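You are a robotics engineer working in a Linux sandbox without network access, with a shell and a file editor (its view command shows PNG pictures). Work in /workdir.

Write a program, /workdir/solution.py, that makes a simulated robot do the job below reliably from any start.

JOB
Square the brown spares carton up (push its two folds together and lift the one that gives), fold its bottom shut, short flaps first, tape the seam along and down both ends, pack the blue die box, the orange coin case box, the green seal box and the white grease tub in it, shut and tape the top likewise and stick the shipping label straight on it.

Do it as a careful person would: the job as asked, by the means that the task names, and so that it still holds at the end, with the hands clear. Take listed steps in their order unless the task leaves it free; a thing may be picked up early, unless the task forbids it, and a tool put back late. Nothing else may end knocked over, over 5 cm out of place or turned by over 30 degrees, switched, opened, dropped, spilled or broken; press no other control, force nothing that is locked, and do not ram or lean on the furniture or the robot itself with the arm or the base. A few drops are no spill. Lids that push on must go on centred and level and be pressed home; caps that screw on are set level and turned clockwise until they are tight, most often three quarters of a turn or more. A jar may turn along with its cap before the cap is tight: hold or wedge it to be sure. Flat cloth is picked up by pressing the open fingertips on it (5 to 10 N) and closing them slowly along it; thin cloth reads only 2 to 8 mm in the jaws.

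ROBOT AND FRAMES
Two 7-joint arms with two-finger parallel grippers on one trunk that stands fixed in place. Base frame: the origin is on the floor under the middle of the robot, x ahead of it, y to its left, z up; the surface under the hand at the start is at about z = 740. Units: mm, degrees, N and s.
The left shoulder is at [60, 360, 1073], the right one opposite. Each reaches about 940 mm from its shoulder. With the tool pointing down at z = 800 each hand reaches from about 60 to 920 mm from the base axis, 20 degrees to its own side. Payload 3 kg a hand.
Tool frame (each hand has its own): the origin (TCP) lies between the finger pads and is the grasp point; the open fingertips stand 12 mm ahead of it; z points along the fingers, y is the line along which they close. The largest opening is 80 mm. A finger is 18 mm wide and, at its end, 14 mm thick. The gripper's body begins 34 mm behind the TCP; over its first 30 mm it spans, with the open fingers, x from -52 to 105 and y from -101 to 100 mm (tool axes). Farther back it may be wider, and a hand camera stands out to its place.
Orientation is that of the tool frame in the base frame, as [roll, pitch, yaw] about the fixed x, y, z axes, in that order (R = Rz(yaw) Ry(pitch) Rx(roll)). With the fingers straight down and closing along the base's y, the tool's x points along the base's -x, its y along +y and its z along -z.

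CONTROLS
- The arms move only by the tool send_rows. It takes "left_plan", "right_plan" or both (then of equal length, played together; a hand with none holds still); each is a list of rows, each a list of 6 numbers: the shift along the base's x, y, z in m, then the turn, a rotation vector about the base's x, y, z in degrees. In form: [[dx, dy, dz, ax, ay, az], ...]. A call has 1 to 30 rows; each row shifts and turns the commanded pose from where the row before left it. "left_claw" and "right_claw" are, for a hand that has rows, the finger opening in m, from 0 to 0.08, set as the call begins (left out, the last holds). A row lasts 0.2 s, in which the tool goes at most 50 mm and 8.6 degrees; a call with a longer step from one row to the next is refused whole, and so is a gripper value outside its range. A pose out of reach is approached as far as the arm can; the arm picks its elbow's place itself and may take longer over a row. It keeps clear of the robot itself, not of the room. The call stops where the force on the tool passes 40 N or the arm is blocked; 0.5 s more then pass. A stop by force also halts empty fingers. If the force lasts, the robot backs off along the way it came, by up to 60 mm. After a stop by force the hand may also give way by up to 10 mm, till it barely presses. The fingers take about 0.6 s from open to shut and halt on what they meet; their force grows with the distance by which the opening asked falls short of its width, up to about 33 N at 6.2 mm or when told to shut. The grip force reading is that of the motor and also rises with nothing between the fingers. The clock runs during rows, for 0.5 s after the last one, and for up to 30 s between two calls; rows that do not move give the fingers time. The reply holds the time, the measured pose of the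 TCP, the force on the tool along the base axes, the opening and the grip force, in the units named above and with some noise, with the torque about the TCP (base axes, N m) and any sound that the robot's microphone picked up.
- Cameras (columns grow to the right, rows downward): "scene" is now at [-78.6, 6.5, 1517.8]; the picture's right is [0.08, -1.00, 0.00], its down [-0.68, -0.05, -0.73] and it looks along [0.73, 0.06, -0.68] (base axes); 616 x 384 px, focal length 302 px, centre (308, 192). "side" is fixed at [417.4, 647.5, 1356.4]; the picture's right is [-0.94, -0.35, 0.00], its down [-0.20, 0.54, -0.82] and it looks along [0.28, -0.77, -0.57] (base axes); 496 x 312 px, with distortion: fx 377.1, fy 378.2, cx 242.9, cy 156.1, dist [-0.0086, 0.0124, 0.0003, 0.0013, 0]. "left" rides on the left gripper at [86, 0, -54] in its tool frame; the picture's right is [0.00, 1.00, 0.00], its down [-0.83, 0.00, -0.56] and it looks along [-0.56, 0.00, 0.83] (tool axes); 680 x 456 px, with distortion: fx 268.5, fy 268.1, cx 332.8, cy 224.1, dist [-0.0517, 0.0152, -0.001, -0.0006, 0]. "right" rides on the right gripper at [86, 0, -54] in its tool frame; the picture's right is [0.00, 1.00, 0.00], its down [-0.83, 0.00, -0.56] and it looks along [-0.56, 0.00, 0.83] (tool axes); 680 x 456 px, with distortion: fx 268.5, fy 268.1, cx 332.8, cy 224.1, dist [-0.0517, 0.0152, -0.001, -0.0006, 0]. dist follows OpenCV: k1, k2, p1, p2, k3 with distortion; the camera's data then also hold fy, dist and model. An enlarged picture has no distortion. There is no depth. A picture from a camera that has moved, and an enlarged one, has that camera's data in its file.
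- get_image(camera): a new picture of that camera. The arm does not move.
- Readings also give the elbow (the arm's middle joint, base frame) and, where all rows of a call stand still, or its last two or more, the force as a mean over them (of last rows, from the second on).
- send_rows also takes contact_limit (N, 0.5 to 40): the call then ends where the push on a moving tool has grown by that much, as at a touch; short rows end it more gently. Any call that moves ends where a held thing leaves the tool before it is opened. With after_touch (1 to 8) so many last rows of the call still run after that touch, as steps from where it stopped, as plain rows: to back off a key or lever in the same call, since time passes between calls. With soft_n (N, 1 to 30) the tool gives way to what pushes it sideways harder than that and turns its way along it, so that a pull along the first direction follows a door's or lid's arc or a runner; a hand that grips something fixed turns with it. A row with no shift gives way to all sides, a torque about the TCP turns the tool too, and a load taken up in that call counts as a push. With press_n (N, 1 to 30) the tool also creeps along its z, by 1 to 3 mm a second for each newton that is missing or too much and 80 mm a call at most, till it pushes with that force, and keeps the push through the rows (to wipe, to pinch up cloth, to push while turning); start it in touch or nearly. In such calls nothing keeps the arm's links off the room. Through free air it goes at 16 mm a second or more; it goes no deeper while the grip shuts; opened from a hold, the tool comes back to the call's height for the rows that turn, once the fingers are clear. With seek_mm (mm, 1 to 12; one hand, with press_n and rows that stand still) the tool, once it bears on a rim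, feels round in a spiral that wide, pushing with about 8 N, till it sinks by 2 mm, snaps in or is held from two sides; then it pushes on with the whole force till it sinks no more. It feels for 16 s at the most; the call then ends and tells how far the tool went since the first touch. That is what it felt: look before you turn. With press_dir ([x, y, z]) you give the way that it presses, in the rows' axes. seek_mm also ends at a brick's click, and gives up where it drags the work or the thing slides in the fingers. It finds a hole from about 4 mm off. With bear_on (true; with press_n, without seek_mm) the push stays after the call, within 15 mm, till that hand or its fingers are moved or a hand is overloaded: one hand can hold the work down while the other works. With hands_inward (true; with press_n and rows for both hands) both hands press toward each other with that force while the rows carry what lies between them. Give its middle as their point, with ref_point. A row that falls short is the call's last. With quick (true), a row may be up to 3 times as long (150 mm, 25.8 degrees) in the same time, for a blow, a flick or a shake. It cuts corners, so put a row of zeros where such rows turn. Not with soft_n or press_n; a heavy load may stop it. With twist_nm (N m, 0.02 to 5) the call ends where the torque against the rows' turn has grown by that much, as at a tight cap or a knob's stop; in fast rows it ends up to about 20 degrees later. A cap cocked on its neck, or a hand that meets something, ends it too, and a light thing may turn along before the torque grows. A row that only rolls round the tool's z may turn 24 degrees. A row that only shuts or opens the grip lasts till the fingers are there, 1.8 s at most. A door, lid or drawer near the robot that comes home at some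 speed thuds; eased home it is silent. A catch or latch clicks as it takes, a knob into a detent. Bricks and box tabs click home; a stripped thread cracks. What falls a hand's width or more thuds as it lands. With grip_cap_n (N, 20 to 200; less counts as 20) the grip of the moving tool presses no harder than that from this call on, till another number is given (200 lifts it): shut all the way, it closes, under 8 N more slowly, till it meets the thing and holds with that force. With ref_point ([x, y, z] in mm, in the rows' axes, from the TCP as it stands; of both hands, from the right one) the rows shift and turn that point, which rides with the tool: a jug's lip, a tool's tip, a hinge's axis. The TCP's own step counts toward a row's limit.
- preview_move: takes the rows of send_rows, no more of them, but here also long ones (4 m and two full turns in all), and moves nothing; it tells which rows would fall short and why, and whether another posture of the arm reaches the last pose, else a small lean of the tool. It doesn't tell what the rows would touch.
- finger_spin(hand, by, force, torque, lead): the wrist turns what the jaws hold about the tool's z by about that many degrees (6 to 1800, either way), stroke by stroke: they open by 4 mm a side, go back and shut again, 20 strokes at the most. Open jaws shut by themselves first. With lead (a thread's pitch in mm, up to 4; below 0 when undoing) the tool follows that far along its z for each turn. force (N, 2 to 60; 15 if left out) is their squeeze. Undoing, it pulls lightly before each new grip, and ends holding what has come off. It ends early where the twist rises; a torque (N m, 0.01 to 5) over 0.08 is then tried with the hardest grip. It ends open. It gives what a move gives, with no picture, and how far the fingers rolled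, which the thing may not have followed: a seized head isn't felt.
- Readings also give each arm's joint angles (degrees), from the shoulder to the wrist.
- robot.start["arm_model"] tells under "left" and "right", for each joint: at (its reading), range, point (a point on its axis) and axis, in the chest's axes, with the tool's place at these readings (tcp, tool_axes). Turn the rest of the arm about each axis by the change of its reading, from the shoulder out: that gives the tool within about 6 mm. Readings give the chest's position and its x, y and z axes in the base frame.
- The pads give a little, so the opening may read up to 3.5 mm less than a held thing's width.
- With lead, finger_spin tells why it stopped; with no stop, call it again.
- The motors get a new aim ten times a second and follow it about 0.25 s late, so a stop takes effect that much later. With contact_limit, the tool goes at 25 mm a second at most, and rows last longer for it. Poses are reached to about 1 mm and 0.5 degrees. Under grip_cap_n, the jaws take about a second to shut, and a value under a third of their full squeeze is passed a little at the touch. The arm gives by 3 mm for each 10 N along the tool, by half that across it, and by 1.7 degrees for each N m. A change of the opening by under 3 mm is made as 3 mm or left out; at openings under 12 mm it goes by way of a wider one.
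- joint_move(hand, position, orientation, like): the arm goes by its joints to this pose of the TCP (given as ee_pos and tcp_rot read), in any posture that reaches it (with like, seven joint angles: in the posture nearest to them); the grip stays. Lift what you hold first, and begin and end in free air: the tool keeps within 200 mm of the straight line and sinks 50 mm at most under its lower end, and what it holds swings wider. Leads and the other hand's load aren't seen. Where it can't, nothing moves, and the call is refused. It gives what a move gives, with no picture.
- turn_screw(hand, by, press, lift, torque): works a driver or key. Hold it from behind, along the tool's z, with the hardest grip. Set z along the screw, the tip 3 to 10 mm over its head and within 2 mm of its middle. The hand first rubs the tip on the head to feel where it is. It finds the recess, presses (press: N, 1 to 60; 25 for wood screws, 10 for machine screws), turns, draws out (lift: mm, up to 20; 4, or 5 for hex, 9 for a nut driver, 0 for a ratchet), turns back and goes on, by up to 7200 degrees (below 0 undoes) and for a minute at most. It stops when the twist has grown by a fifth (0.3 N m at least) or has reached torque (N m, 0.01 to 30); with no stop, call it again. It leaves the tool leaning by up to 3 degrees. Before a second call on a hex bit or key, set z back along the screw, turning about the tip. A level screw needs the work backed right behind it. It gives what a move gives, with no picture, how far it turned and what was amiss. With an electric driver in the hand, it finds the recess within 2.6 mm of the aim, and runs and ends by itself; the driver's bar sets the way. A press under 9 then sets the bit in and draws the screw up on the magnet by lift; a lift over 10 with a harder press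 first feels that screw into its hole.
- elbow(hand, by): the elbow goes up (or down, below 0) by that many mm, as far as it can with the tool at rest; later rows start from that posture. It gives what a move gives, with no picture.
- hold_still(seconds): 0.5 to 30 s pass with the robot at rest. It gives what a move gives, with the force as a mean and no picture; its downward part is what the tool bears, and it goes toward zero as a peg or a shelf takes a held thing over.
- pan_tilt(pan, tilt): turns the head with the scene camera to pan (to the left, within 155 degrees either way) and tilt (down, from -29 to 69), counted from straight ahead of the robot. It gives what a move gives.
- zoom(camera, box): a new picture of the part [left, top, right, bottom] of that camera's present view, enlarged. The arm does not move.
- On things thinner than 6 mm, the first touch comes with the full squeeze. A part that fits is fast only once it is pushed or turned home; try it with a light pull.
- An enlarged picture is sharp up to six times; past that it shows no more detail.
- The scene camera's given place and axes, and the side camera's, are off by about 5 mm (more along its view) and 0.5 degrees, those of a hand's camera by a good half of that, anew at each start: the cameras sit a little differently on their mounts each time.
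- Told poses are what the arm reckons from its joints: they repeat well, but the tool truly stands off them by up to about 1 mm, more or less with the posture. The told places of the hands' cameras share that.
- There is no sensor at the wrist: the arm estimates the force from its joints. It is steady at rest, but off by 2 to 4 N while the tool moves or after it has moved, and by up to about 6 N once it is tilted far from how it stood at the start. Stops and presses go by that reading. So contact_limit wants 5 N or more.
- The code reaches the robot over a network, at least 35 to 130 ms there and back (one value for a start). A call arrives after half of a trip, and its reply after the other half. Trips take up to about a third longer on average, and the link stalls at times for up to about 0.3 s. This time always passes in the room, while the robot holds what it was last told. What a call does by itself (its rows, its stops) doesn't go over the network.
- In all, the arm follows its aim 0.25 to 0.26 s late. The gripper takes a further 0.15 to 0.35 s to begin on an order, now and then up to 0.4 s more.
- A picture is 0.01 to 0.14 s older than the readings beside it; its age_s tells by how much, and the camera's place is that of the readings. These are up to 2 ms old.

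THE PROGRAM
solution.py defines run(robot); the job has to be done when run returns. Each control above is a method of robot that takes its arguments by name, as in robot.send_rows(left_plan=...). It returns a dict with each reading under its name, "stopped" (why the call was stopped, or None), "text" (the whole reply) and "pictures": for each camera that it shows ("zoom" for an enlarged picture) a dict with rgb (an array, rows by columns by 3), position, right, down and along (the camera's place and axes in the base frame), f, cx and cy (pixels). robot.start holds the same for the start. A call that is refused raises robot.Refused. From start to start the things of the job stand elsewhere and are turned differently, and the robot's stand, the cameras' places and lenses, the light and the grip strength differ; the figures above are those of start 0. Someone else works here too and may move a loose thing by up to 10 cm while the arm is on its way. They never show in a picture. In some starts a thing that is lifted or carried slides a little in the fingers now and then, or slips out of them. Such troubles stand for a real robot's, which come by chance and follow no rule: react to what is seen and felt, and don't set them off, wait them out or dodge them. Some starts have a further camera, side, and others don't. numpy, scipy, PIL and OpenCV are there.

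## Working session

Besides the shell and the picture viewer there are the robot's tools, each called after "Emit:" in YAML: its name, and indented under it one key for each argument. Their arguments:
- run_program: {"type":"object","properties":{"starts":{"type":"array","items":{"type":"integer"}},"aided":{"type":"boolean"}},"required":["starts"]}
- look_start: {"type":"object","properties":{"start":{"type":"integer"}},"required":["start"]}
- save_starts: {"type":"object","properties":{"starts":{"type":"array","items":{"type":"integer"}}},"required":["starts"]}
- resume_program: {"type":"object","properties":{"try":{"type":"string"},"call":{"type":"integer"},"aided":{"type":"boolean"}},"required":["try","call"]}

Start 0 reads:
time: 0.0
left_ee_pos: [525.7, 156.6, 1060.1]
left_tcp_rot: [179.9, 0.0, 180.0]
left_ft_force: [0.0, 0.0, 0.0]
left_moment: [0.0, 0.0, 0.0]
left_grip_width: 80.0
left_grasp_force: 0.1
left_joint angles: [18.7, -6.0, 4.8, 127.2, 0.5, 58.8, 23.2]
left_elbow: [104.0, 338.0, 1396.0]
right_ee_pos: [630.6, -245.5, 1048.4]
right_tcp_rot: [-180.0, 0.0, -180.0]
right_ft_force: [0.0, 0.0, 0.0]
right_moment: [0.0, 0.0, 0.0]
right_grip_width: 80.0
right_grasp_force: 0.1
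right_joint angles: [6.7, 7.0, 4.8, 113.1, -0.7, 59.9, 11.8]
right_elbow: [178.9, -339.1, 1377.0]
chest position: [-0.1, 0.0, 1072.9]
chest axes: [[1.0, -0.0002, 0.0], [0.0002, 1.0, 0.0], [0.0, 0.0, 1.0]]
head pan, tilt: [4.4, 42.8]
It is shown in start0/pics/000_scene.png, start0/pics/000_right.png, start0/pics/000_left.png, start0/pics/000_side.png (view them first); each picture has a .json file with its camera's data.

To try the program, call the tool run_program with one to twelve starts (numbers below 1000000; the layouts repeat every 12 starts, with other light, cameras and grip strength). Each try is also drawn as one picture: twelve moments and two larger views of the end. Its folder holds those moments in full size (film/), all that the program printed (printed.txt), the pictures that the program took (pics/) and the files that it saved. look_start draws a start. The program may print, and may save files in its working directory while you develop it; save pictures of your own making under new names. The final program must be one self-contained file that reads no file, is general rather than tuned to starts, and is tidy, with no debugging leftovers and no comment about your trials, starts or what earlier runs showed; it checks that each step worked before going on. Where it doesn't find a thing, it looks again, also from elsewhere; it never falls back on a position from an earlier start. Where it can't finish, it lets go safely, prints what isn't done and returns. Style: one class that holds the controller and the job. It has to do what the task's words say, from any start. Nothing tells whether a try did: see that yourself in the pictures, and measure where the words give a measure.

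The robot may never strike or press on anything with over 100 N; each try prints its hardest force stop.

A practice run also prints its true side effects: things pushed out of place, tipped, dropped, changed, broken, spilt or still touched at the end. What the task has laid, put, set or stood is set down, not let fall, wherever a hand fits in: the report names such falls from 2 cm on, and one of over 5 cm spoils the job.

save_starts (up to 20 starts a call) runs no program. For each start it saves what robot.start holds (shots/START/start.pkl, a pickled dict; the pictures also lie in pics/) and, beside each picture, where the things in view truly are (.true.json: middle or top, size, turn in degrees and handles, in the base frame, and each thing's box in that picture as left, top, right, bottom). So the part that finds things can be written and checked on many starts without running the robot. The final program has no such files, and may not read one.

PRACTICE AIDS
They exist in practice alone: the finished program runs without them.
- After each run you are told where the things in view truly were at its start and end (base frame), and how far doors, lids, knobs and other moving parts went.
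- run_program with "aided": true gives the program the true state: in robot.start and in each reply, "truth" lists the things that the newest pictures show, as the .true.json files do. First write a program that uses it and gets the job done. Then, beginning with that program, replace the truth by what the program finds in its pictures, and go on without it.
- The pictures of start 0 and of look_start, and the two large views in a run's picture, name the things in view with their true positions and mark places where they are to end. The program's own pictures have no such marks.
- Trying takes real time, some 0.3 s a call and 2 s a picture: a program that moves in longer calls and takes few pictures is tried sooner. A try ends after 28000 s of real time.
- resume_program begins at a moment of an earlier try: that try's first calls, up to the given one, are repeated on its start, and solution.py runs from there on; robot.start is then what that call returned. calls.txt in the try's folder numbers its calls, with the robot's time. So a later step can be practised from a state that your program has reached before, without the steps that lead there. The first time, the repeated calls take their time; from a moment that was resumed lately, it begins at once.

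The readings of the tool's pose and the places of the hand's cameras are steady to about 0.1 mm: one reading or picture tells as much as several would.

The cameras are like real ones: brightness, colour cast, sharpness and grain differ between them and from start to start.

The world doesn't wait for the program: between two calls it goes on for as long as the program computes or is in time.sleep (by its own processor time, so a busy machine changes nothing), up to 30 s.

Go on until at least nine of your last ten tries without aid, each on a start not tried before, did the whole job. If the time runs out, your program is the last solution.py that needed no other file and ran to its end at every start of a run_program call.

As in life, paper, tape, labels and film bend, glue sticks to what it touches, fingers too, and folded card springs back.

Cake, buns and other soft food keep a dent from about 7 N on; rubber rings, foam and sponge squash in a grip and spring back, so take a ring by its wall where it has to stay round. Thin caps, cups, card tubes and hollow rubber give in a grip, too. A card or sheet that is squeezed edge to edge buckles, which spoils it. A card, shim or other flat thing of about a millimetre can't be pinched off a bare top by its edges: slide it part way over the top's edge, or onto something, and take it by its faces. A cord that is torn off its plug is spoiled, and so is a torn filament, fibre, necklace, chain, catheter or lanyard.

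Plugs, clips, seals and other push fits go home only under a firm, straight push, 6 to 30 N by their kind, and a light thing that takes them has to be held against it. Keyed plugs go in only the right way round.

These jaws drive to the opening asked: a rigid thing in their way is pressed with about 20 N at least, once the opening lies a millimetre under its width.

```bash
cd /workdir; ls -laR . | head -50; nproc; free -g; python3 --version; pip list 2>/dev/null
```

```text
.:
total 16
drwxr-xr-x  4 agent agent 4096 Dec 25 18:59 .
drwxr-xr-x 22 root  root  4096 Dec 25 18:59 ..
drwxr-xr-x  2 agent agent 4096 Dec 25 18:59 pics
drwxr-xr-x  3 agent agent 4096 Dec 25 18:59 start0

./pics:
total 8
drwxr-xr-x 2 agent agent 4096 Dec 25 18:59 .
drwxr-xr-x 4 agent agent 4096 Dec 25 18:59 ..

./start0:
total 12
drwxr-xr-x 3 agent agent 4096 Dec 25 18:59 .
drwxr-xr-x 4 agent agent 4096 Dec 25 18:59 ..
drwxr-xr-x 2 agent agent 4096 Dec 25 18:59 pics

./start0/pics:
total 1516
drwxr-xr-x 2 agent agent   4096 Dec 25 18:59 .
drwxr-xr-x 3 agent agent   4096 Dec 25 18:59 ..
-rw-r--r-- 1 agent agent    269 Jan  1  1970 000_left.json
-rw-r--r-- 1 agent agent 486903 Jan  1  1970 000_left.png
-rw-r--r-- 1 agent agent    274 Jan  1  1970 000_right.json
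-rw-r--r-- 1 agent agent 459131 Jan  1  1970 000_right.png
-rw-r--r-- 1 agent agent    194 Jan  1  1970 000_scene.json
-rw-r--r-- 1 agent agent 325695 Jan  1  1970 000_scene.png
-rw-r--r-- 1 agent agent    272 Jan  1  1970 000_side.json
-rw-r--r-- 1 agent agent 245800 Jan  1  1970 000_side.png
2
               total        used        free      shared  buff/cache   available
Mem:               3           0           3           0           0           3
Swap:              0           0           0
Python 3.13.15
```

View /workdir/start0/pics/000_scene.png

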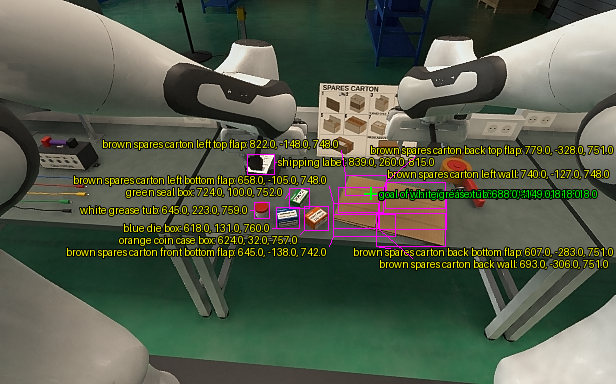

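View /workdir/start0/pics/000_right.png

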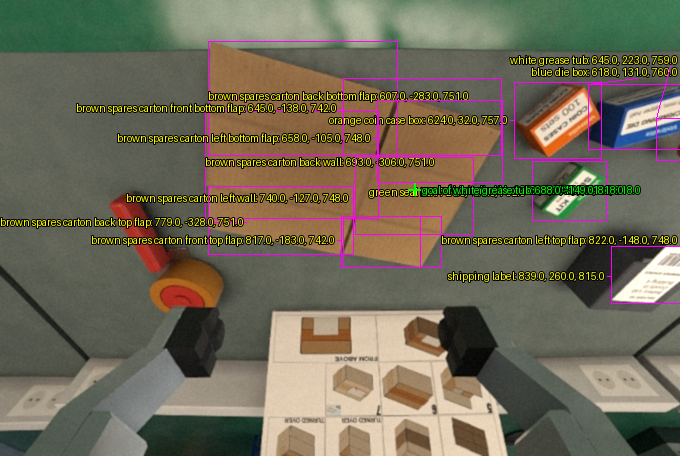

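View /workdir/start0/pics/000_left.png

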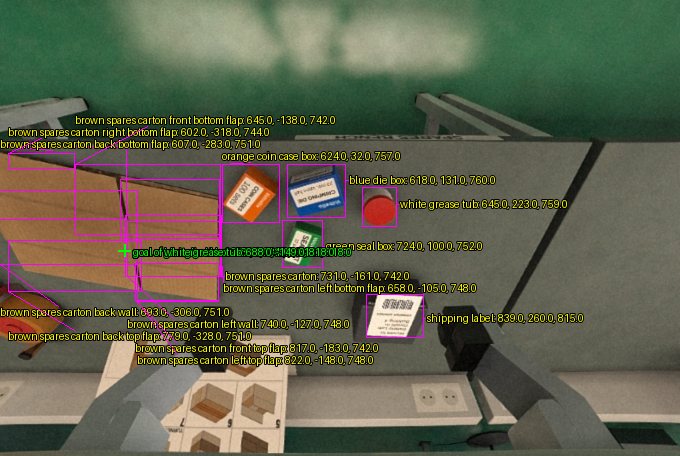

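View /workdir/start0/pics/000_side.png

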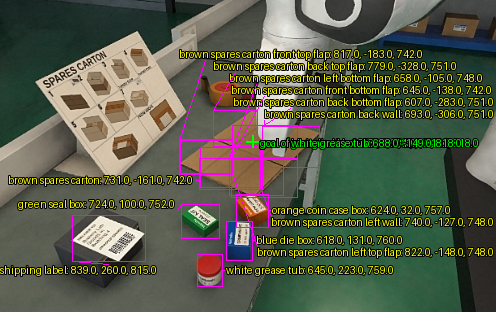

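Emit:
save_starts:
  starts: [0,1,2,3,4,5,6,7,8,9,10,11]

```text
shots/0: start.pkl, pics/000_scene.true.json, pics/000_right.true.json, pics/000_left.true.json, pics/000_side.true.json
shots/1: start.pkl, pics/000_scene.true.json, pics/000_right.true.json, pics/000_left.true.json, pics/000_side.true.json
shots/2: start.pkl, pics/000_scene.true.json, pics/000_right.true.json, pics/000_left.true.json, pics/000_side.true.json
shots/3: start.pkl, pics/000_scene.true.json, pics/000_right.true.json, pics/000_left.true.json, pics/000_side.true.json
shots/4: start.pkl, pics/000_scene.true.json, pics/000_right.true.json, pics/000_left.true.json, pics/000_side.true.json
shots/5: start.pkl, pics/000_scene.true.json, pics/000_right.true.json, pics/000_left.true.json, pics/000_side.true.json
shots/6: start.pkl, pics/000_scene.true.json, pics/000_right.true.json, pics/000_left.true.json, pics/000_side.true.json
shots/7: start.pkl, pics/000_scene.true.json, pics/000_right.true.json, pics/000_left.true.json, pics/000_side.true.json
shots/8: start.pkl, pics/000_scene.true.json, pics/000_right.true.json, pics/000_left.true.json, pics/000_side.true.json
shots/9: start.pkl, pics/000_scene.true.json, pics/000_right.true.json, pics/000_left.true.json, pics/000_side.true.json
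shots/10: start.pkl, pics/000_scene.true.json, pics/000_right.true.json, pics/000_left.true.json, pics/000_side.true.json
shots/11: start.pkl, pics/000_scene.true.json, pics/000_right.true.json, pics/000_left.true.json, pics/000_side.true.json
```

```bash
cd /workdir; cat start0/pics/*.json; python3 -c "
import numpy, scipy, cv2, PIL
print(numpy.__version__, scipy.__version__, cv2.__version__, PIL.__version__)
import pkgutil
print(sorted(m.name for m in pkgutil.iter_modules() if 'site-packages' in str(m.module_finder)))
"; which gcc g++ cc
```

```text
{"position": [438.6, 156.2, 1113.8], "right": [-0.0006, 1.0, 0.0], "down": [0.8278, 0.0005, 0.5609], "along": [0.5609, 0.0004, -0.8279], "f": 268.5, "cx": 332.8, "cy": 224.1, "fy": 268.1, "dist": [-0.0517, 0.0152, -0.001, -0.0006, 0], "model": "radial", "age_s": 0.026}{"position": [544.6, -245.4, 1102.0], "right": [-0.0004, 1.0, -0.0013], "down": [0.8275, 0.001, 0.5614], "along": [0.5614, -0.0008, -0.8275], "f": 268.5, "cx": 332.8, "cy": 224.1, "fy": 268.1, "dist": [-0.0517, 0.0152, -0.001, -0.0006, 0], "model": "radial", "age_s": 0.048}{"position": [-78.6, 6.5, 1517.8], "right": [0.0761, -0.9971, 0.0], "down": [-0.6773, -0.0517, -0.7339], "along": [0.7318, 0.0559, -0.6792], "f": 302.4, "cx": 308.0, "cy": 192.0, "age_s": 0.024}{"position": [417.4, 647.5, 1356.4], "right": [-0.9379, -0.3469, 0.0], "down": [-0.1981, 0.5356, -0.8209], "along": [0.2848, -0.77, -0.571], "f": 377.1, "cx": 242.9, "cy": 156.1, "fy": 378.2, "dist": [-0.0086, 0.0124, 0.0003, 0.0013, 0], "model": "radial", "age_s": 0.026}2.3.5 1.16.1 4.12.0 12.3.0
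['OpenGL', 'PIL', 'absl', 'etils', 'fsspec', 'glfw', 'importlib_resources', 'mujoco', 'numpy', 'scipy', 'typing_extensions', 'zipp']which: no gcc in (/usr/local/sbin:/usr/local/bin:/usr/sbin:/usr/bin:/sbin:/bin)
which: no g++ in (/usr/local/sbin:/usr/local/bin:/usr/sbin:/usr/bin:/sbin:/bin)
which: no cc in (/usr/local/sbin:/usr/local/bin:/usr/sbin:/usr/bin:/sbin:/bin)
```

```bash
cd /workdir; ls shots/0 shots/0/pics; cat shots/0/pics/000_right.true.json; echo; python3 -c "
import pickle
d=pickle.load(open('shots/0/start.pkl','rb'))
for k,v in d.items():
    if k=='pictures':
        for c,p in v.items(): print(c,{a:(b if a!='rgb' else b.shape) for a,b in p.items()})
    else: print(k,repr(v))
"
```

```text
shots/0:
pics
start.pkl

shots/0/pics:
000_left.json
000_left.png
000_left.true.json
000_right.json
000_right.png
000_right.true.json
000_scene.json
000_scene.png
000_scene.true.json
000_side.json
000_side.png
000_side.true.json
{"time_s": 0.0, "things": [{"name": "brown spares carton", "centre": [731.0, -161.0, 742.0], "size": [220.0, 101.0, 4.0], "yaw": -105.0, "tilt": 0, "foot_top_z": [740.0, 743.0]}, {"name": "blue die box", "centre": [618.0, 131.0, 760.0], "size": [70.0, 50.0, 40.0], "yaw": -73.0, "tilt": 0, "foot_top_z": [740.0, 780.0], "box": [588, 84, 686, 149]}, {"name": "brown spares carton inside", "top": [688.0, -149.0, 818.0], "size": [208.0, 138.0], "yaw": -105.0}, {"name": "orange coin case box", "centre": [624.0, 32.0, 757.0], "size": [65.0, 50.0, 35.0], "yaw": -41.0, "tilt": 0, "foot_top_z": [740.0, 775.0], "box": [514, 82, 601, 158]}, {"name": "green seal box", "centre": [724.0, 100.0, 752.0], "size": [75.0, 45.0, 25.0], "yaw": -23.0, "tilt": 0, "foot_top_z": [740.0, 765.0], "box": [532, 161, 606, 220]}, {"name": "white grease tub", "centre": [645.0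, 223.0, 759.0], "size": [48.0, 48.0, 38.0], "yaw": 169.0, "tilt": 0, "foot_top_z": [740.0, 778.0], "box": [656, 118, 685, 160]}, {"name": "shipping label", "centre": [839.0, 260.0, 815.0], "size": [76.0, 114.0, 0.0], "yaw": -95.0, "tilt": 0, "foot_top_z": [814.0, 816.0], "box": [611, 246, 685, 303]}, {"name": "brown spares carton back bottom flap", "centre": [607.0, -283.0, 751.0], "handles": [[569.0, -310.0, 751.0]], "moves": "turns", "axis": [-0.25, -0.97, 0.0], "pivot": [644.0, -293.0, 751.0], "now": 0.0, "shut_open": [90.0, 0.0], "box": [208, 41, 397, 155]}, {"name": "brown spares carton back wall", "centre": [693.0, -306.0, 751.0], "moves": "turns", "axis": [-0.97, 0.25, 0.0], "pivot": [665.0, -412.0, 749.0], "now": 178.0, "shut_open": [90.0, 0.0], "box": [205, 111, 378, 218]}, {"name": "brown spares carton right bottom flap", "centre": [602.0, -318.0, 744.0], "handles": [[579.0, -287.0, 744.0]], "moves": "turns", "axis": [0.25, 0.97, -0.03], "pivot": [639.0, -328.0, 744.0], "now": -0.0, "shut_open": [90.0, 0.0]}, {"name": "brown spares carton front bottom flap", "centre": [645.0, -138.0, 742.0], "handles": [[625.0, -96.0, 742.0]], "moves": "turns", "axis": [0.25, 0.97, 0.0], "pivot": [682.0, -148.0, 742.0], "now": 0.0, "shut_open": [90.0, 0.0], "box": [343, 78, 501, 155]}, {"name": "brown spares carton left bottom flap", "centre": [658.0, -105.0, 748.0], "handles": [[623.0, -121.0, 749.0]], "moves": "turns", "axis": [-0.25, -0.97, 0.03], "pivot": [695.0, -115.0, 748.0], "now": 0.0, "shut_open": [90.0, 0.0], "box": [377, 100, 502, 182]}, {"name": "brown spares carton left wall", "centre": [740.0, -127.0, 748.0], "moves": "turns", "axis": [-0.97, 0.25, 0.0], "pivot": [721.0, -199.0, 749.0], "now": 2.0, "shut_open": [90.0, 0.0], "box": [355, 157, 473, 234]}, {"name":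 "brown spares carton back top flap", "centre": [779.0, -328.0, 751.0], "handles": [[807.0, -336.0, 751.0]], "moves": "turns", "axis": [0.25, 0.97, 0.0], "pivot": [742.0, -318.0, 751.0], "now": 0.0, "shut_open": [90.0, 0.0], "box": [208, 186, 353, 254]}, {"name": "brown spares carton front top flap", "centre": [817.0, -183.0, 742.0], "handles": [[846.0, -191.0, 742.0]], "moves": "turns", "axis": [-0.25, -0.97, 0.0], "pivot": [780.0, -173.0, 742.0], "now": 0.0, "shut_open": [90.0, 0.0], "box": [341, 216, 420, 267]}, {"name": "brown spares carton left top flap", "centre": [822.0, -148.0, 748.0], "handles": [[851.0, -156.0, 748.0]], "moves": "turns", "axis": [0.25, 0.97, -0.03], "pivot": [785.0, -139.0, 748.0], "now": 0.0, "shut_open": [90.0, 0.0], "box": [343, 216, 441, 267]}]}
stopped None
text 'time: 0.0\nleft_ee_pos: [525.7, 156.6, 1060.1]\nleft_tcp_rot: [179.9, 0.0, 180.0]\nleft_ft_force: [0.0, 0.0, 0.0]\nleft_moment: [0.0, 0.0, 0.0]\nleft_grip_width: 80.0\nleft_grasp_force: 0.1\nleft_joint angles: [18.7, -6.0, 4.8, 127.2, 0.5, 58.8, 23.2]\nleft_elbow: [104.0, 338.0, 1396.0]\nright_ee_pos: [630.6, -245.5, 1048.4]\nright_tcp_rot: [-180.0, 0.0, -180.0]\nright_ft_force: [0.0, 0.0, 0.0]\nright_moment: [0.0, 0.0, 0.0]\nright_grip_width: 80.0\nright_grasp_force: 0.1\nright_joint angles: [6.7, 7.0, 4.8, 113.1, -0.7, 59.9, 11.8]\nright_elbow: [178.9, -339.1, 1377.0]\nchest position: [-0.1, 0.0, 1072.9]\nchest axes: [[1.0, -0.0002, 0.0], [0.0002, 1.0, 0.0], [0.0, 0.0, 1.0]]\nhead pan, tilt: [4.4, 42.8]'
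time 0.0
left_ee_pos [525.7, 156.6, 1060.1]
left_tcp_rot [179.9, 0.0, 180.0]
left_ft_force [0.0, 0.0, 0.0]
left_moment [0.0, 0.0, 0.0]
left_grip_width 80.0
left_grasp_force 0.1
left_joint angles [18.7, -6.0, 4.8, 127.2, 0.5, 58.8, 23.2]
left_elbow [104.0, 338.0, 1396.0]
right_ee_pos [630.6, -245.5, 1048.4]
right_tcp_rot [-180.0, 0.0, -180.0]
right_ft_force [0.0, 0.0, 0.0]
right_moment [0.0, 0.0, 0.0]
right_grip_width 80.0
right_grasp_force 0.1
right_joint angles [6.7, 7.0, 4.8, 113.1, -0.7, 59.9, 11.8]
right_elbow [178.9, -339.1, 1377.0]
chest position [-0.1, 0.0, 1072.9]
chest axes [[1.0, -0.0002, 0.0], [0.0002, 1.0, 0.0], [0.0, 0.0, 1.0]]
head pan, tilt [4.4, 42.8]
scene {'position': array([ -78.6,    6.5, 1517.8]), 'right': array([ 0.0761, -0.9971,  0.    ]), 'down': array([-0.6773, -0.0517, -0.7339]), 'along': array([ 0.7318,  0.0559, -0.6792]), 'f': 302.4, 'cx': 308.0, 'cy': 192.0, 'age_s': 0.024, 'rgb': (384, 616, 3)}
right {'position': array([ 544.6, -245.4, 1102. ]), 'right': array([-4.0e-04,  1.0e+00, -1.3e-03]), 'down': array([0.8275, 0.001 , 0.5614]), 'along': array([ 5.614e-01, -8.000e-04, -8.275e-01]), 'f': 268.5, 'cx': 332.8, 'cy': 224.1, 'fy': 268.1, 'dist': array([-0.0517,  0.0152, -0.001 , -0.0006,  0.    ]), 'model': 'radial', 'age_s': 0.048, 'rgb': (456, 680, 3)}
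left {'position': array([ 438.6,  156.2, 1113.8]), 'right': array([-6.e-04,  1.e+00,  0.e+00]), 'down': array([8.278e-01, 5.000e-04, 5.609e-01]), 'along': array([ 5.609e-01,  4.000e-04, -8.279e-01]), 'f': 268.5, 'cx': 332.8, 'cy': 224.1, 'fy': 268.1, 'dist': array([-0.0517,  0.0152, -0.001 , -0.0006,  0.    ]), 'model': 'radial', 'age_s': 0.026, 'rgb': (456, 680, 3)}
side {'position': array([ 417.4,  647.5, 1356.4]), 'right': array([-0.9379, -0.3469,  0.    ]), 'down': array([-0.1981,  0.5356, -0.8209]), 'along': array([ 0.2848, -0.77  , -0.571 ]), 'f': 377.1, 'cx': 242.9, 'cy': 156.1, 'fy': 378.2, 'dist': array([-0.0086,  0.0124,  0.0003,  0.0013,  0.    ]), 'model': 'radial', 'age_s': 0.026, 'rgb': (312, 496, 3)}
arm_model {'left': {'at': [18.69, -5.98, 4.79, 127.21, 0.54, 58.8, 23.18], 'range': [[-164.0, 164.0], [-99.0, 99.0], [-164.0, 164.0], [6.0, 174.0], [-164.0, 164.0], [-33.0, 179.0], [-209.0, 119.0]], 'point': [[60.0, 360.0, 0.0], [60.0, 360.0, 0.0], [28.8, 370.6, 314.3], [104.0, 337.8, 322.8], [444.9, 191.2, 194.2], [444.9, 191.2, 194.2], [525.8, 156.6, 87.1]], 'axis': [[0.0, 0.0, -1.0], [0.3204, 0.9473, 0.0], [0.0987, -0.0334, -0.9946], [0.398, 0.9173, 0.0087], [-0.7861, 0.3361, 0.5188], [0.3935, 0.9193, 0.0007], [0.0006, -0.001, 1.0]], 'slides': [False, False, False, False, False, False, False], 'tcp': [525.7, 156.7, -12.9], 'tool_axes': [[-1.0, -0.0001, 0.0006], [-0.0001, 1.0, 0.001], [-0.0006, 0.001, -1.0]]}, 'right': {'at': [6.69, 7.05, 4.83, 113.09, -0.69, 59.87, 11.84], 'range': [[-164.0, 164.0], [-99.0, 99.0], [-164.0, 164.0], [6.0, 174.0], [-164.0, 164.0], [-33.0, 179.0], [-209.0, 119.0]], 'point': [[60.0, -360.0, 0.0], [60.0, -360.0, 0.0], [98.5, -355.5, 313.6], [178.7, -339.1, 303.5], [544.5, -263.4, 182.3], [544.5, -263.4, 182.3], [630.7, -245.4, 75.3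]], 'axis': [[0.0, 0.0, 1.0], [-0.1165, 0.9932, 0.0], [0.1218, 0.0143, 0.9925], [-0.1992, 0.9799, 0.0103], [0.8467, 0.1774, -0.5017], [-0.2051, 0.9787, -0.0001], [0.0003, -0.0001, -1.0]], 'slides': [False, False, False, False, False, False, False], 'tcp': [630.7, -245.4, -24.7], 'tool_axes': [[-1.0, 0.0, -0.0003], [0.0, 1.0, -0.0001], [0.0003, -0.0001, -1.0]]}}
```

```bash
cd /workdir; cat > /tmp/a.py <<'E'
import json,glob,pickle
from PIL import Image
for s in range(12):
    T={}
    for f in glob.glob(f'shots/{s}/pics/*.true.json'):
        for t in json.load(open(f))['things']: T[t['name']]=t
    d=pickle.load(open(f'shots/{s}/start.pkl','rb'))
    print('---',s,d['left_ee_pos'],d['right_ee_pos'],d['chest position'],d['head pan, tilt'], {c:(p['rgb'].shape,p['f']) for c,p in d['pictures'].items()})
    for n,t in T.items():
        if 'flap' in n and 'back bottom' not in n: continue
        print('  ',n,{k:v for k,v in t.items() if k in('centre','top','size','yaw','pivot','now','foot_top_z')})
ims=[Image.open(f'shots/{s}/pics/000_scene.png') for s in range(12)]
W=Image.new('RGB',(616*3,384*4))
for i,m in enumerate(ims): W.paste(m,((i%3)*616,(i//3)*384))
W.save('/tmp/all.png')
E
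python3 /tmp/a.py
```

```text
--- 0 [525.7, 156.6, 1060.1] [630.6, -245.5, 1048.4] [-0.1, 0.0, 1072.9] [4.4, 42.8] {'scene': ((384, 616, 3), 302.4), 'right': ((456, 680, 3), 268.5), 'left': ((456, 680, 3), 268.5), 'side': ((312, 496, 3), 377.1)}
   brown spares carton {'centre': [731.0, -161.0, 742.0], 'size': [220.0, 101.0, 4.0], 'yaw': -105.0, 'foot_top_z': [740.0, 743.0]}
   blue die box {'centre': [618.0, 131.0, 760.0], 'size': [70.0, 50.0, 40.0], 'yaw': -73.0, 'foot_top_z': [740.0, 780.0]}
   brown spares carton inside {'top': [688.0, -149.0, 818.0], 'size': [208.0, 138.0], 'yaw': -105.0}
   orange coin case box {'centre': [624.0, 32.0, 757.0], 'size': [65.0, 50.0, 35.0], 'yaw': -41.0, 'foot_top_z': [740.0, 775.0]}
   green seal box {'centre': [724.0, 100.0, 752.0], 'size': [75.0, 45.0, 25.0], 'yaw': -23.0, 'foot_top_z': [740.0, 765.0]}
   white grease tub {'centre': [645.0, 223.0, 759.0], 'size': [48.0, 48.0, 38.0], 'yaw': 169.0, 'foot_top_z': [740.0, 778.0]}
   shipping label {'centre': [839.0, 260.0, 815.0], 'size': [76.0, 114.0, 0.0], 'yaw': -95.0, 'foot_top_z': [814.0, 816.0]}
   brown spares carton back bottom flap {'centre': [607.0, -283.0, 751.0], 'pivot': [644.0, -293.0, 751.0], 'now': 0.0}
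   brown spares carton back wall {'centre': [693.0, -306.0, 751.0], 'pivot': [665.0, -412.0, 749.0], 'now': 178.0}
   brown spares carton left wall {'centre': [740.0, -127.0, 748.0], 'pivot': [721.0, -199.0, 749.0], 'now': 2.0}
--- 1 [573.0, 117.6, 1025.9] [438.1, -331.4, 1054.9] [-0.0, 0.1, 1073.0] [-9.5, 41.7] {'scene': ((384, 616, 3), 264.9), 'right': ((456, 680, 3), 268.5), 'left': ((456, 680, 3), 268.5), 'side': ((312, 496, 3), 324.9)}
   brown spares carton {'centre': [779.0, -288.0, 742.0], 'size': [220.0, 101.0, 4.0], 'yaw': -108.0, 'foot_top_z': [740.0, 743.0]}
   blue die box {'centre': [766.0, -56.0, 760.0], 'size': [70.0, 50.0, 40.0], 'yaw': -111.0, 'foot_top_z': [740.0, 780.0]}
   brown spares carton inside {'top': [737.0, -274.0, 818.0], 'size': [208.0, 138.0], 'yaw': -108.0}
   orange coin case box {'centre': [800.0, 133.0, 757.0], 'size': [65.0, 50.0, 35.0], 'yaw': 7.0, 'foot_top_z': [740.0, 775.0]}
   green seal box {'centre': [689.0, 45.0, 752.0], 'size': [75.0, 45.0, 25.0], 'yaw': 58.0, 'foot_top_z': [740.0, 765.0]}
   white grease tub {'centre': [849.0, -109.0, 759.0], 'size': [48.0, 48.0, 38.0], 'yaw': 0.0, 'foot_top_z': [740.0, 778.0]}
   shipping label {'centre': [891.0, 54.0, 815.0], 'size': [76.0, 114.0, 0.0], 'yaw': -94.0, 'foot_top_z': [814.0, 816.0]}
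   brown spares carton back bottom flap {'centre': [648.0, -402.0, 751.0], 'pivot': [684.0, -414.0, 751.0], 'now': 0.0}
   label feeder {'centre': [917.0, 52.0, 777.0], 'size': [120.0, 118.0, 75.0], 'yaw': -94.0, 'foot_top_z': [740.0, 815.0]}
   brown spares carton back wall {'centre': [732.0, -430.0, 751.0], 'pivot': [698.0, -535.0, 749.0], 'now': 178.0}
   brown spares carton right wall {'centre': [721.0, -464.0, 744.0], 'pivot': [745.0, -392.0, 743.0], 'now': 2.0}
--- 2 [617.4, 162.9, 1067.1] [544.9, -322.1, 1075.3] [0.0, 0.1, 1072.9] [-4.0, 42.9] {'scene': ((384, 616, 3), 256.1), 'right': ((456, 680, 3), 268.5), 'left': ((456, 680, 3), 268.5), 'side': ((312, 496, 3), 285.4)}
   brown spares carton {'centre': [744.0, -262.0, 742.0], 'size': [220.0, 101.0, 4.0], 'yaw': -77.0, 'foot_top_z': [740.0, 743.0]}
   blue die box {'centre': [649.0, 120.0, 760.0], 'size': [70.0, 50.0, 40.0], 'yaw': 111.0, 'foot_top_z': [740.0, 780.0]}
   brown spares carton inside {'top': [701.0, -272.0, 818.0], 'size': [208.0, 138.0], 'yaw': -77.0}
   orange coin case box {'centre': [741.0, 237.0, 757.0], 'size': [65.0, 50.0, 35.0], 'yaw': 103.0, 'foot_top_z': [740.0, 775.0]}
   green seal box {'centre': [744.0, -63.0, 752.0], 'size': [75.0, 45.0, 25.0], 'yaw': -52.0, 'foot_top_z': [740.0, 765.0]}
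   white grease tub {'centre': [729.0, 45.0, 759.0], 'size': [48.0, 48.0, 38.0], 'yaw': -98.0, 'foot_top_z': [740.0, 778.0]}
   shipping label {'centre': [870.0, 94.0, 815.0], 'size': [76.0, 114.0, 0.0], 'yaw': -67.0, 'foot_top_z': [814.0, 816.0]}
   brown spares carton back bottom flap {'centre': [691.0, -428.0, 751.0], 'pivot': [728.0, -419.0, 751.0], 'now': 0.0}
   brown spares carton left wall {'centre': [737.0, -228.0, 748.0], 'pivot': [753.0, -301.0, 749.0], 'now': 2.0}
   label feeder {'centre': [894.0, 105.0, 777.0], 'size': [120.0, 118.0, 75.0], 'yaw': -67.0, 'foot_top_z': [740.0, 815.0]}
   brown spares carton back wall {'centre': [778.0, -408.0, 751.0], 'pivot': [802.0, -516.0, 749.0], 'now': 178.0}
--- 3 [619.8, 179.0, 996.4] [471.7, -224.6, 1071.7] [0.1, 0.1, 1073.0] [0.4, 42.2] {'scene': ((384, 616, 3), 283.6), 'right': ((456, 680, 3), 268.5), 'left': ((456, 680, 3), 268.5), 'side': ((312, 496, 3), 373.5)}
   brown spares carton {'centre': [774.0, -256.0, 742.0], 'size': [220.0, 101.0, 4.0], 'yaw': -112.0, 'foot_top_z': [740.0, 743.0]}
   blue die box {'centre': [672.0, 71.0, 760.0], 'size': [70.0, 50.0, 40.0], 'yaw': 82.0, 'foot_top_z': [740.0, 780.0]}
   brown spares carton inside {'top': [732.0, -240.0, 818.0], 'size': [208.0, 138.0], 'yaw': -112.0}
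   orange coin case box {'centre': [763.0, 204.0, 757.0], 'size': [65.0, 50.0, 35.0], 'yaw': -12.0, 'foot_top_z': [740.0, 775.0]}
   green seal box {'centre': [591.0, 237.0, 752.0], 'size': [75.0, 45.0, 25.0], 'yaw': 98.0, 'foot_top_z': [740.0, 765.0]}
   white grease tub {'centre': [649.0, -78.0, 759.0], 'size': [48.0, 48.0, 38.0], 'yaw': 80.0, 'foot_top_z': [740.0, 778.0]}
   shipping label {'centre': [856.0, -19.0, 815.0], 'size': [76.0, 114.0, 0.0], 'yaw': -70.0, 'foot_top_z': [814.0, 816.0]}
   brown spares carton back bottom flap {'centre': [636.0, -363.0, 751.0], 'pivot': [671.0, -377.0, 751.0], 'now': 0.0}
   label feeder {'centre': [880.0, -10.0, 777.0], 'size': [120.0, 118.0, 75.0], 'yaw': -70.0, 'foot_top_z': [740.0, 815.0]}
   brown spares carton back wall {'centre': [719.0, -395.0, 751.0], 'pivot': [678.0, -498.0, 749.0], 'now': 178.0}
--- 4 [614.3, 146.6, 1083.3] [468.6, -316.1, 981.4] [-0.1, -0.1, 1073.0] [2.4, 43.9] {'scene': ((384, 616, 3), 229.3), 'right': ((456, 680, 3), 268.5), 'left': ((456, 680, 3), 268.5), 'side': ((312, 496, 3), 341.4)}
   brown spares carton {'centre': [740.0, -195.0, 742.0], 'size': [220.0, 101.0, 4.0], 'yaw': -90.0, 'foot_top_z': [740.0, 743.0]}
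   blue die box {'centre': [602.0, -34.0, 760.0], 'size': [70.0, 50.0, 40.0], 'yaw': -86.0, 'foot_top_z': [740.0, 780.0]}
   brown spares carton inside {'top': [695.0, -195.0, 818.0], 'size': [208.0, 138.0], 'yaw': -90.0}
   orange coin case box {'centre': [739.0, 206.0, 757.0], 'size': [65.0, 50.0, 35.0], 'yaw': -27.0, 'foot_top_z': [740.0, 775.0]}
   green seal box {'centre': [602.0, 131.0, 752.0], 'size': [75.0, 45.0, 25.0], 'yaw': 76.0, 'foot_top_z': [740.0, 765.0]}
   white grease tub {'centre': [848.0, -49.0, 759.0], 'size': [48.0, 48.0, 38.0], 'yaw': -10.0, 'foot_top_z': [740.0, 778.0]}
   shipping label {'centre': [845.0, 90.0, 815.0], 'size': [76.0, 114.0, 0.0], 'yaw': -90.0, 'foot_top_z': [814.0, 816.0]}
   brown spares carton back bottom flap {'centre': [651.0, -345.0, 751.0], 'pivot': [689.0, -345.0, 751.0], 'now': 0.0}
   brown spares carton back wall {'centre': [740.0, -345.0, 751.0], 'pivot': [740.0, -455.0, 749.0], 'now': 178.0}
   brown spares carton right wall {'centre': [740.0, -380.0, 744.0], 'pivot': [740.0, -305.0, 743.0], 'now': 2.0}
   brown spares carton left wall {'centre': [740.0, -160.0, 748.0], 'pivot': [740.0, -235.0, 749.0], 'now': 2.0}
   label feeder {'centre': [871.0, 90.0, 777.0], 'size': [120.0, 118.0, 75.0], 'yaw': -90.0, 'foot_top_z': [740.0, 815.0]}
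--- 5 [416.9, 581.2, 1060.5] [508.5, -322.3, 1052.2] [0.1, -0.1, 1073.1] [-5.9, 43.0] {'scene': ((384, 616, 3), 235.9), 'right': ((456, 680, 3), 268.5), 'left': ((456, 680, 3), 268.5), 'side': ((312, 496, 3), 416.5)}
   blue die box {'centre': [637.0, -22.0, 760.0], 'size': [70.0, 50.0, 40.0], 'yaw': 30.0, 'foot_top_z': [740.0, 780.0]}
   brown spares carton inside {'top': [643.0, -273.0, 818.0], 'size': [208.0, 138.0], 'yaw': -91.0}
   orange coin case box {'centre': [785.0, 179.0, 757.0], 'size': [65.0, 50.0, 35.0], 'yaw': -136.0, 'foot_top_z': [740.0, 775.0]}
   green seal box {'centre': [742.0, 63.0, 752.0], 'size': [75.0, 45.0, 25.0], 'yaw': 88.0, 'foot_top_z': [740.0, 765.0]}
   white grease tub {'centre': [761.0, -83.0, 759.0], 'size': [48.0, 48.0, 38.0], 'yaw': -122.0, 'foot_top_z': [740.0, 778.0]}
   shipping label {'centre': [873.0, -28.0, 815.0], 'size': [76.0, 114.0, 0.0], 'yaw': -108.0, 'foot_top_z': [814.0, 816.0]}
   brown spares carton back bottom flap {'centre': [597.0, -422.0, 751.0], 'pivot': [635.0, -422.0, 751.0], 'now': 0.0}
   brown spares carton left wall {'centre': [688.0, -238.0, 748.0], 'pivot': [687.0, -313.0, 749.0], 'now': 2.0}
   brown spares carton back wall {'centre': [686.0, -423.0, 751.0], 'pivot': [685.0, -533.0, 749.0], 'now': 178.0}
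   brown spares carton right wall {'centre': [685.0, -458.0, 744.0], 'pivot': [686.0, -383.0, 743.0], 'now': 2.0}
--- 6 [495.6, 178.4, 1065.9] [484.9, -270.1, 1037.6] [-0.2, 0.1, 1072.9] [-3.4, 44.0] {'scene': ((384, 616, 3), 253.6), 'right': ((456, 680, 3), 268.5), 'left': ((456, 680, 3), 268.5), 'side': ((312, 496, 3), 333.2)}
   brown spares carton {'centre': [740.0, -195.0, 742.0], 'size': [220.0, 101.0, 4.0], 'yaw': -90.0, 'foot_top_z': [740.0, 743.0]}
   blue die box {'centre': [631.0, 43.0, 760.0], 'size': [70.0, 50.0, 40.0], 'yaw': 98.0, 'foot_top_z': [740.0, 780.0]}
   brown spares carton inside {'top': [695.0, -195.0, 818.0], 'size': [208.0, 138.0], 'yaw': -90.0}
   orange coin case box {'centre': [756.0, 55.0, 757.0], 'size': [65.0, 50.0, 35.0], 'yaw': -59.0, 'foot_top_z': [740.0, 775.0]}
   green seal box {'centre': [618.0, 190.0, 752.0], 'size': [75.0, 45.0, 25.0], 'yaw': 16.0, 'foot_top_z': [740.0, 765.0]}
   white grease tub {'centre': [783.0, -30.0, 759.0], 'size': [48.0, 48.0, 38.0], 'yaw': 105.0, 'foot_top_z': [740.0, 778.0]}
   shipping label {'centre': [845.0, 90.0, 815.0], 'size': [76.0, 114.0, 0.0], 'yaw': -90.0, 'foot_top_z': [814.0, 816.0]}
   brown spares carton back bottom flap {'centre': [651.0, -345.0, 751.0], 'pivot': [689.0, -345.0, 751.0], 'now': 0.0}
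   brown spares carton back wall {'centre': [740.0, -345.0, 751.0], 'pivot': [740.0, -455.0, 749.0], 'now': 178.0}
   brown spares carton left wall {'centre': [740.0, -160.0, 748.0], 'pivot': [740.0, -235.0, 749.0], 'now': 2.0}
   brown spares carton right wall {'centre': [740.0, -380.0, 744.0], 'pivot': [740.0, -305.0, 743.0], 'now': 2.0}
--- 7 [538.7, 149.5, 1025.8] [569.3, -295.4, 1082.4] [0.0, -0.0, 1073.0] [-7.9, 44.7] {'scene': ((384, 616, 3), 277.0), 'right': ((456, 680, 3), 268.5), 'left': ((456, 680, 3), 268.5), 'side': ((312, 496, 3), 361.5)}
   brown spares carton {'centre': [697.0, -229.0, 742.0], 'size': [220.0, 101.0, 4.0], 'yaw': -100.0, 'foot_top_z': [740.0, 743.0]}
   blue die box {'centre': [628.0, -48.0, 760.0], 'size': [70.0, 50.0, 40.0], 'yaw': -16.0, 'foot_top_z': [740.0, 780.0]}
   brown spares carton inside {'top': [654.0, -221.0, 818.0], 'size': [208.0, 138.0], 'yaw': -100.0}
   orange coin case box {'centre': [638.0, 75.0, 757.0], 'size': [65.0, 50.0, 35.0], 'yaw': -170.0, 'foot_top_z': [740.0, 775.0]}
   green seal box {'centre': [721.0, 201.0, 752.0], 'size': [75.0, 45.0, 25.0], 'yaw': 88.0, 'foot_top_z': [740.0, 765.0]}
   white grease tub {'centre': [757.0, 55.0, 759.0], 'size': [48.0, 48.0, 38.0], 'yaw': 48.0, 'foot_top_z': [740.0, 778.0]}
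   shipping label {'centre': [855.0, 32.0, 815.0], 'size': [76.0, 114.0, 0.0], 'yaw': -87.0, 'foot_top_z': [814.0, 816.0]}
   brown spares carton back bottom flap {'centre': [583.0, -361.0, 751.0], 'pivot': [621.0, -368.0, 751.0], 'now': 0.0}
   brown spares carton back wall {'centre': [671.0, -377.0, 751.0], 'pivot': [651.0, -485.0, 749.0], 'now': 178.0}
   brown spares carton right wall {'centre': [665.0, -412.0, 744.0], 'pivot': [678.0, -338.0, 743.0], 'now': 2.0}
   brown spares carton left wall {'centre': [704.0, -195.0, 748.0], 'pivot': [690.0, -269.0, 749.0], 'now': 2.0}
--- 8 [618.2, 125.3, 1058.9] [567.4, -340.2, 1053.7] [0.1, 0.1, 1073.1] [-5.5, 42.8] {'scene': ((384, 616, 3), 285.5), 'right': ((456, 680, 3), 268.5), 'left': ((456, 680, 3), 268.5), 'side': ((312, 496, 3), 416.5)}
   brown spares carton {'centre': [696.0, -210.0, 742.0], 'size': [220.0, 101.0, 4.0], 'yaw': -94.0, 'foot_top_z': [740.0, 743.0]}
   blue die box {'centre': [684.0, -40.0, 760.0], 'size': [70.0, 50.0, 40.0], 'yaw': -161.0, 'foot_top_z': [740.0, 780.0]}
   brown spares carton inside {'top': [651.0, -207.0, 818.0], 'size': [208.0, 138.0], 'yaw': -94.0}
   orange coin case box {'centre': [696.0, 220.0, 757.0], 'size': [65.0, 50.0, 35.0], 'yaw': 128.0, 'foot_top_z': [740.0, 775.0]}
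   green seal box {'centre': [714.0, 88.0, 752.0], 'size': [75.0, 45.0, 25.0], 'yaw': 151.0, 'foot_top_z': [740.0, 765.0]}
   white grease tub {'centre': [877.0, -55.0, 759.0], 'size': [48.0, 48.0, 38.0], 'yaw': -67.0, 'foot_top_z': [740.0, 778.0]}
   shipping label {'centre': [838.0, 151.0, 815.0], 'size': [76.0, 114.0, 0.0], 'yaw': -87.0, 'foot_top_z': [814.0, 816.0]}
   brown spares carton back bottom flap {'centre': [597.0, -354.0, 751.0], 'pivot': [635.0, -356.0, 751.0], 'now': 0.0}
   brown spares carton back wall {'centre': [685.0, -360.0, 751.0], 'pivot': [677.0, -470.0, 749.0], 'now': 178.0}
   brown spares carton right wall {'centre': [683.0, -395.0, 744.0], 'pivot': [688.0, -320.0, 743.0], 'now': 2.0}
   brown spares carton left wall {'centre': [698.0, -175.0, 748.0], 'pivot': [693.0, -250.0, 749.0], 'now': 2.0}
   label feeder {'centre': [864.0, 152.0, 777.0], 'size': [120.0, 118.0, 75.0], 'yaw': -87.0, 'foot_top_z': [740.0, 815.0]}
--- 9 [539.6, 180.3, 1071.6] [548.3, -247.8, 1041.9] [-0.2, -0.0, 1073.0] [-3.3, 42.3] {'scene': ((384, 616, 3), 239.9), 'right': ((456, 680, 3), 268.5), 'left': ((456, 680, 3), 268.5), 'side': ((312, 496, 3), 364.7)}
   brown spares carton {'centre': [759.0, -205.0, 742.0], 'size': [220.0, 101.0, 4.0], 'yaw': -120.0, 'foot_top_z': [740.0, 743.0]}
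   blue die box {'centre': [634.0, 34.0, 760.0], 'size': [70.0, 50.0, 40.0], 'yaw': -90.0, 'foot_top_z': [740.0, 780.0]}
   brown spares carton inside {'top': [720.0, -182.0, 818.0], 'size': [208.0, 138.0], 'yaw': -120.0}
   orange coin case box {'centre': [723.0, 165.0, 757.0], 'size': [65.0, 50.0, 35.0], 'yaw': 104.0, 'foot_top_z': [740.0, 775.0]}
   green seal box {'centre': [621.0, 201.0, 752.0], 'size': [75.0, 45.0, 25.0], 'yaw': 89.0, 'foot_top_z': [740.0, 765.0]}
   white grease tub {'centre': [714.0, 0.0, 759.0], 'size': [48.0, 48.0, 38.0], 'yaw': -78.0, 'foot_top_z': [740.0, 778.0]}
   shipping label {'centre': [844.0, 46.0, 815.0], 'size': [76.0, 114.0, 0.0], 'yaw': -56.0, 'foot_top_z': [814.0, 816.0]}
   brown spares carton back bottom flap {'centre': [606.0, -289.0, 751.0], 'pivot': [639.0, -309.0, 751.0], 'now': 0.0}
   brown spares carton back wall {'centre': [683.0, -334.0, 751.0], 'pivot': [627.0, -429.0, 749.0], 'now': 178.0}
   brown spares carton right wall {'centre': [665.0, -365.0, 744.0], 'pivot': [703.0, -300.0, 743.0], 'now': 2.0}
   brown spares carton left wall {'centre': [776.0, -175.0, 748.0], 'pivot': [739.0, -239.0, 749.0], 'now': 2.0}
--- 10 [583.8, 197.1, 1066.2] [561.2, -382.4, 1070.3] [0.1, -0.0, 1072.9] [-4.9, 42.2] {'scene': ((384, 616, 3), 292.6), 'right': ((456, 680, 3), 268.5), 'left': ((456, 680, 3), 268.5), 'side': ((312, 496, 3), 315.4)}
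   brown spares carton {'centre': [695.0, -227.0, 742.0], 'size': [220.0, 101.0, 4.0], 'yaw': -97.0, 'foot_top_z': [740.0, 743.0]}
   blue die box {'centre': [727.0, 30.0, 760.0], 'size': [70.0, 50.0, 40.0], 'yaw': -90.0, 'foot_top_z': [740.0, 780.0]}
   brown spares carton inside {'top': [650.0, -221.0, 818.0], 'size': [208.0, 138.0], 'yaw': -97.0}
   orange coin case box {'centre': [689.0, 180.0, 757.0], 'size': [65.0, 50.0, 35.0], 'yaw': -11.0, 'foot_top_z': [740.0, 775.0]}
   green seal box {'centre': [884.0, 160.0, 752.0], 'size': [75.0, 45.0, 25.0], 'yaw': -2.0, 'foot_top_z': [740.0, 765.0]}
   white grease tub {'centre': [891.0, -87.0, 759.0], 'size': [48.0, 48.0, 38.0], 'yaw': 101.0, 'foot_top_z': [740.0, 778.0]}
   shipping label {'centre': [855.0, 35.0, 815.0], 'size': [76.0, 114.0, 0.0], 'yaw': -98.0, 'foot_top_z': [814.0, 816.0]}
   brown spares carton back bottom flap {'centre': [588.0, -365.0, 751.0], 'pivot': [626.0, -369.0, 751.0], 'now': 0.0}
   brown spares carton back wall {'centre': [676.0, -376.0, 751.0], 'pivot': [662.0, -485.0, 749.0], 'now': 178.0}
   brown spares carton right wall {'centre': [672.0, -411.0, 744.0], 'pivot': [681.0, -336.0, 743.0], 'now': 2.0}
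   brown spares carton left wall {'centre': [699.0, -192.0, 748.0], 'pivot': [690.0, -266.0, 749.0], 'now': 2.0}
   red tape gun {'centre': [756.0, -594.0, 769.0], 'size': [307.0, 125.0, 58.0], 'yaw': 17.0, 'foot_top_z': [740.0, 798.0]}
--- 11 [616.7, 220.7, 1038.0] [553.4, -227.2, 981.3] [-0.1, -0.0, 1073.1] [4.9, 43.3] {'scene': ((384, 616, 3), 308.9), 'right': ((456, 680, 3), 268.5), 'left': ((456, 680, 3), 268.5), 'side': ((312, 496, 3), 368.9)}
   brown spares carton {'centre': [719.0, -156.0, 742.0], 'size': [220.0, 101.0, 4.0], 'yaw': -82.0, 'foot_top_z': [740.0, 743.0]}
   blue die box {'centre': [618.0, 262.0, 760.0], 'size': [70.0, 50.0, 40.0], 'yaw': -143.0, 'foot_top_z': [740.0, 780.0]}
   brown spares carton inside {'top': [674.0, -162.0, 818.0], 'size': [208.0, 138.0], 'yaw': -82.0}
   orange coin case box {'centre': [718.0, 218.0, 757.0], 'size': [65.0, 50.0, 35.0], 'yaw': -74.0, 'foot_top_z': [740.0, 775.0]}
   green seal box {'centre': [616.0, 46.0, 752.0], 'size': [75.0, 45.0, 25.0], 'yaw': -59.0, 'foot_top_z': [740.0, 765.0]}
   white grease tub {'centre': [720.0, 54.0, 759.0], 'size': [48.0, 48.0, 38.0], 'yaw': 172.0, 'foot_top_z': [740.0, 778.0]}
   shipping label {'centre': [867.0, 69.0, 815.0], 'size': [76.0, 114.0, 0.0], 'yaw': -63.0, 'foot_top_z': [814.0, 816.0]}
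   brown spares carton back bottom flap {'centre': [651.0, -317.0, 751.0], 'pivot': [689.0, -312.0, 751.0], 'now': 0.0}
   brown spares carton left wall {'centre': [714.0, -121.0, 748.0], 'pivot': [724.0, -196.0, 749.0], 'now': 2.0}
   brown spares carton back wall {'centre': [739.0, -305.0, 751.0], 'pivot': [754.0, -414.0, 749.0], 'now': 178.0}
   label feeder {'centre': [890.0, 81.0, 777.0], 'size': [120.0, 118.0, 75.0], 'yaw': -63.0, 'foot_top_z': [740.0, 815.0]}
```

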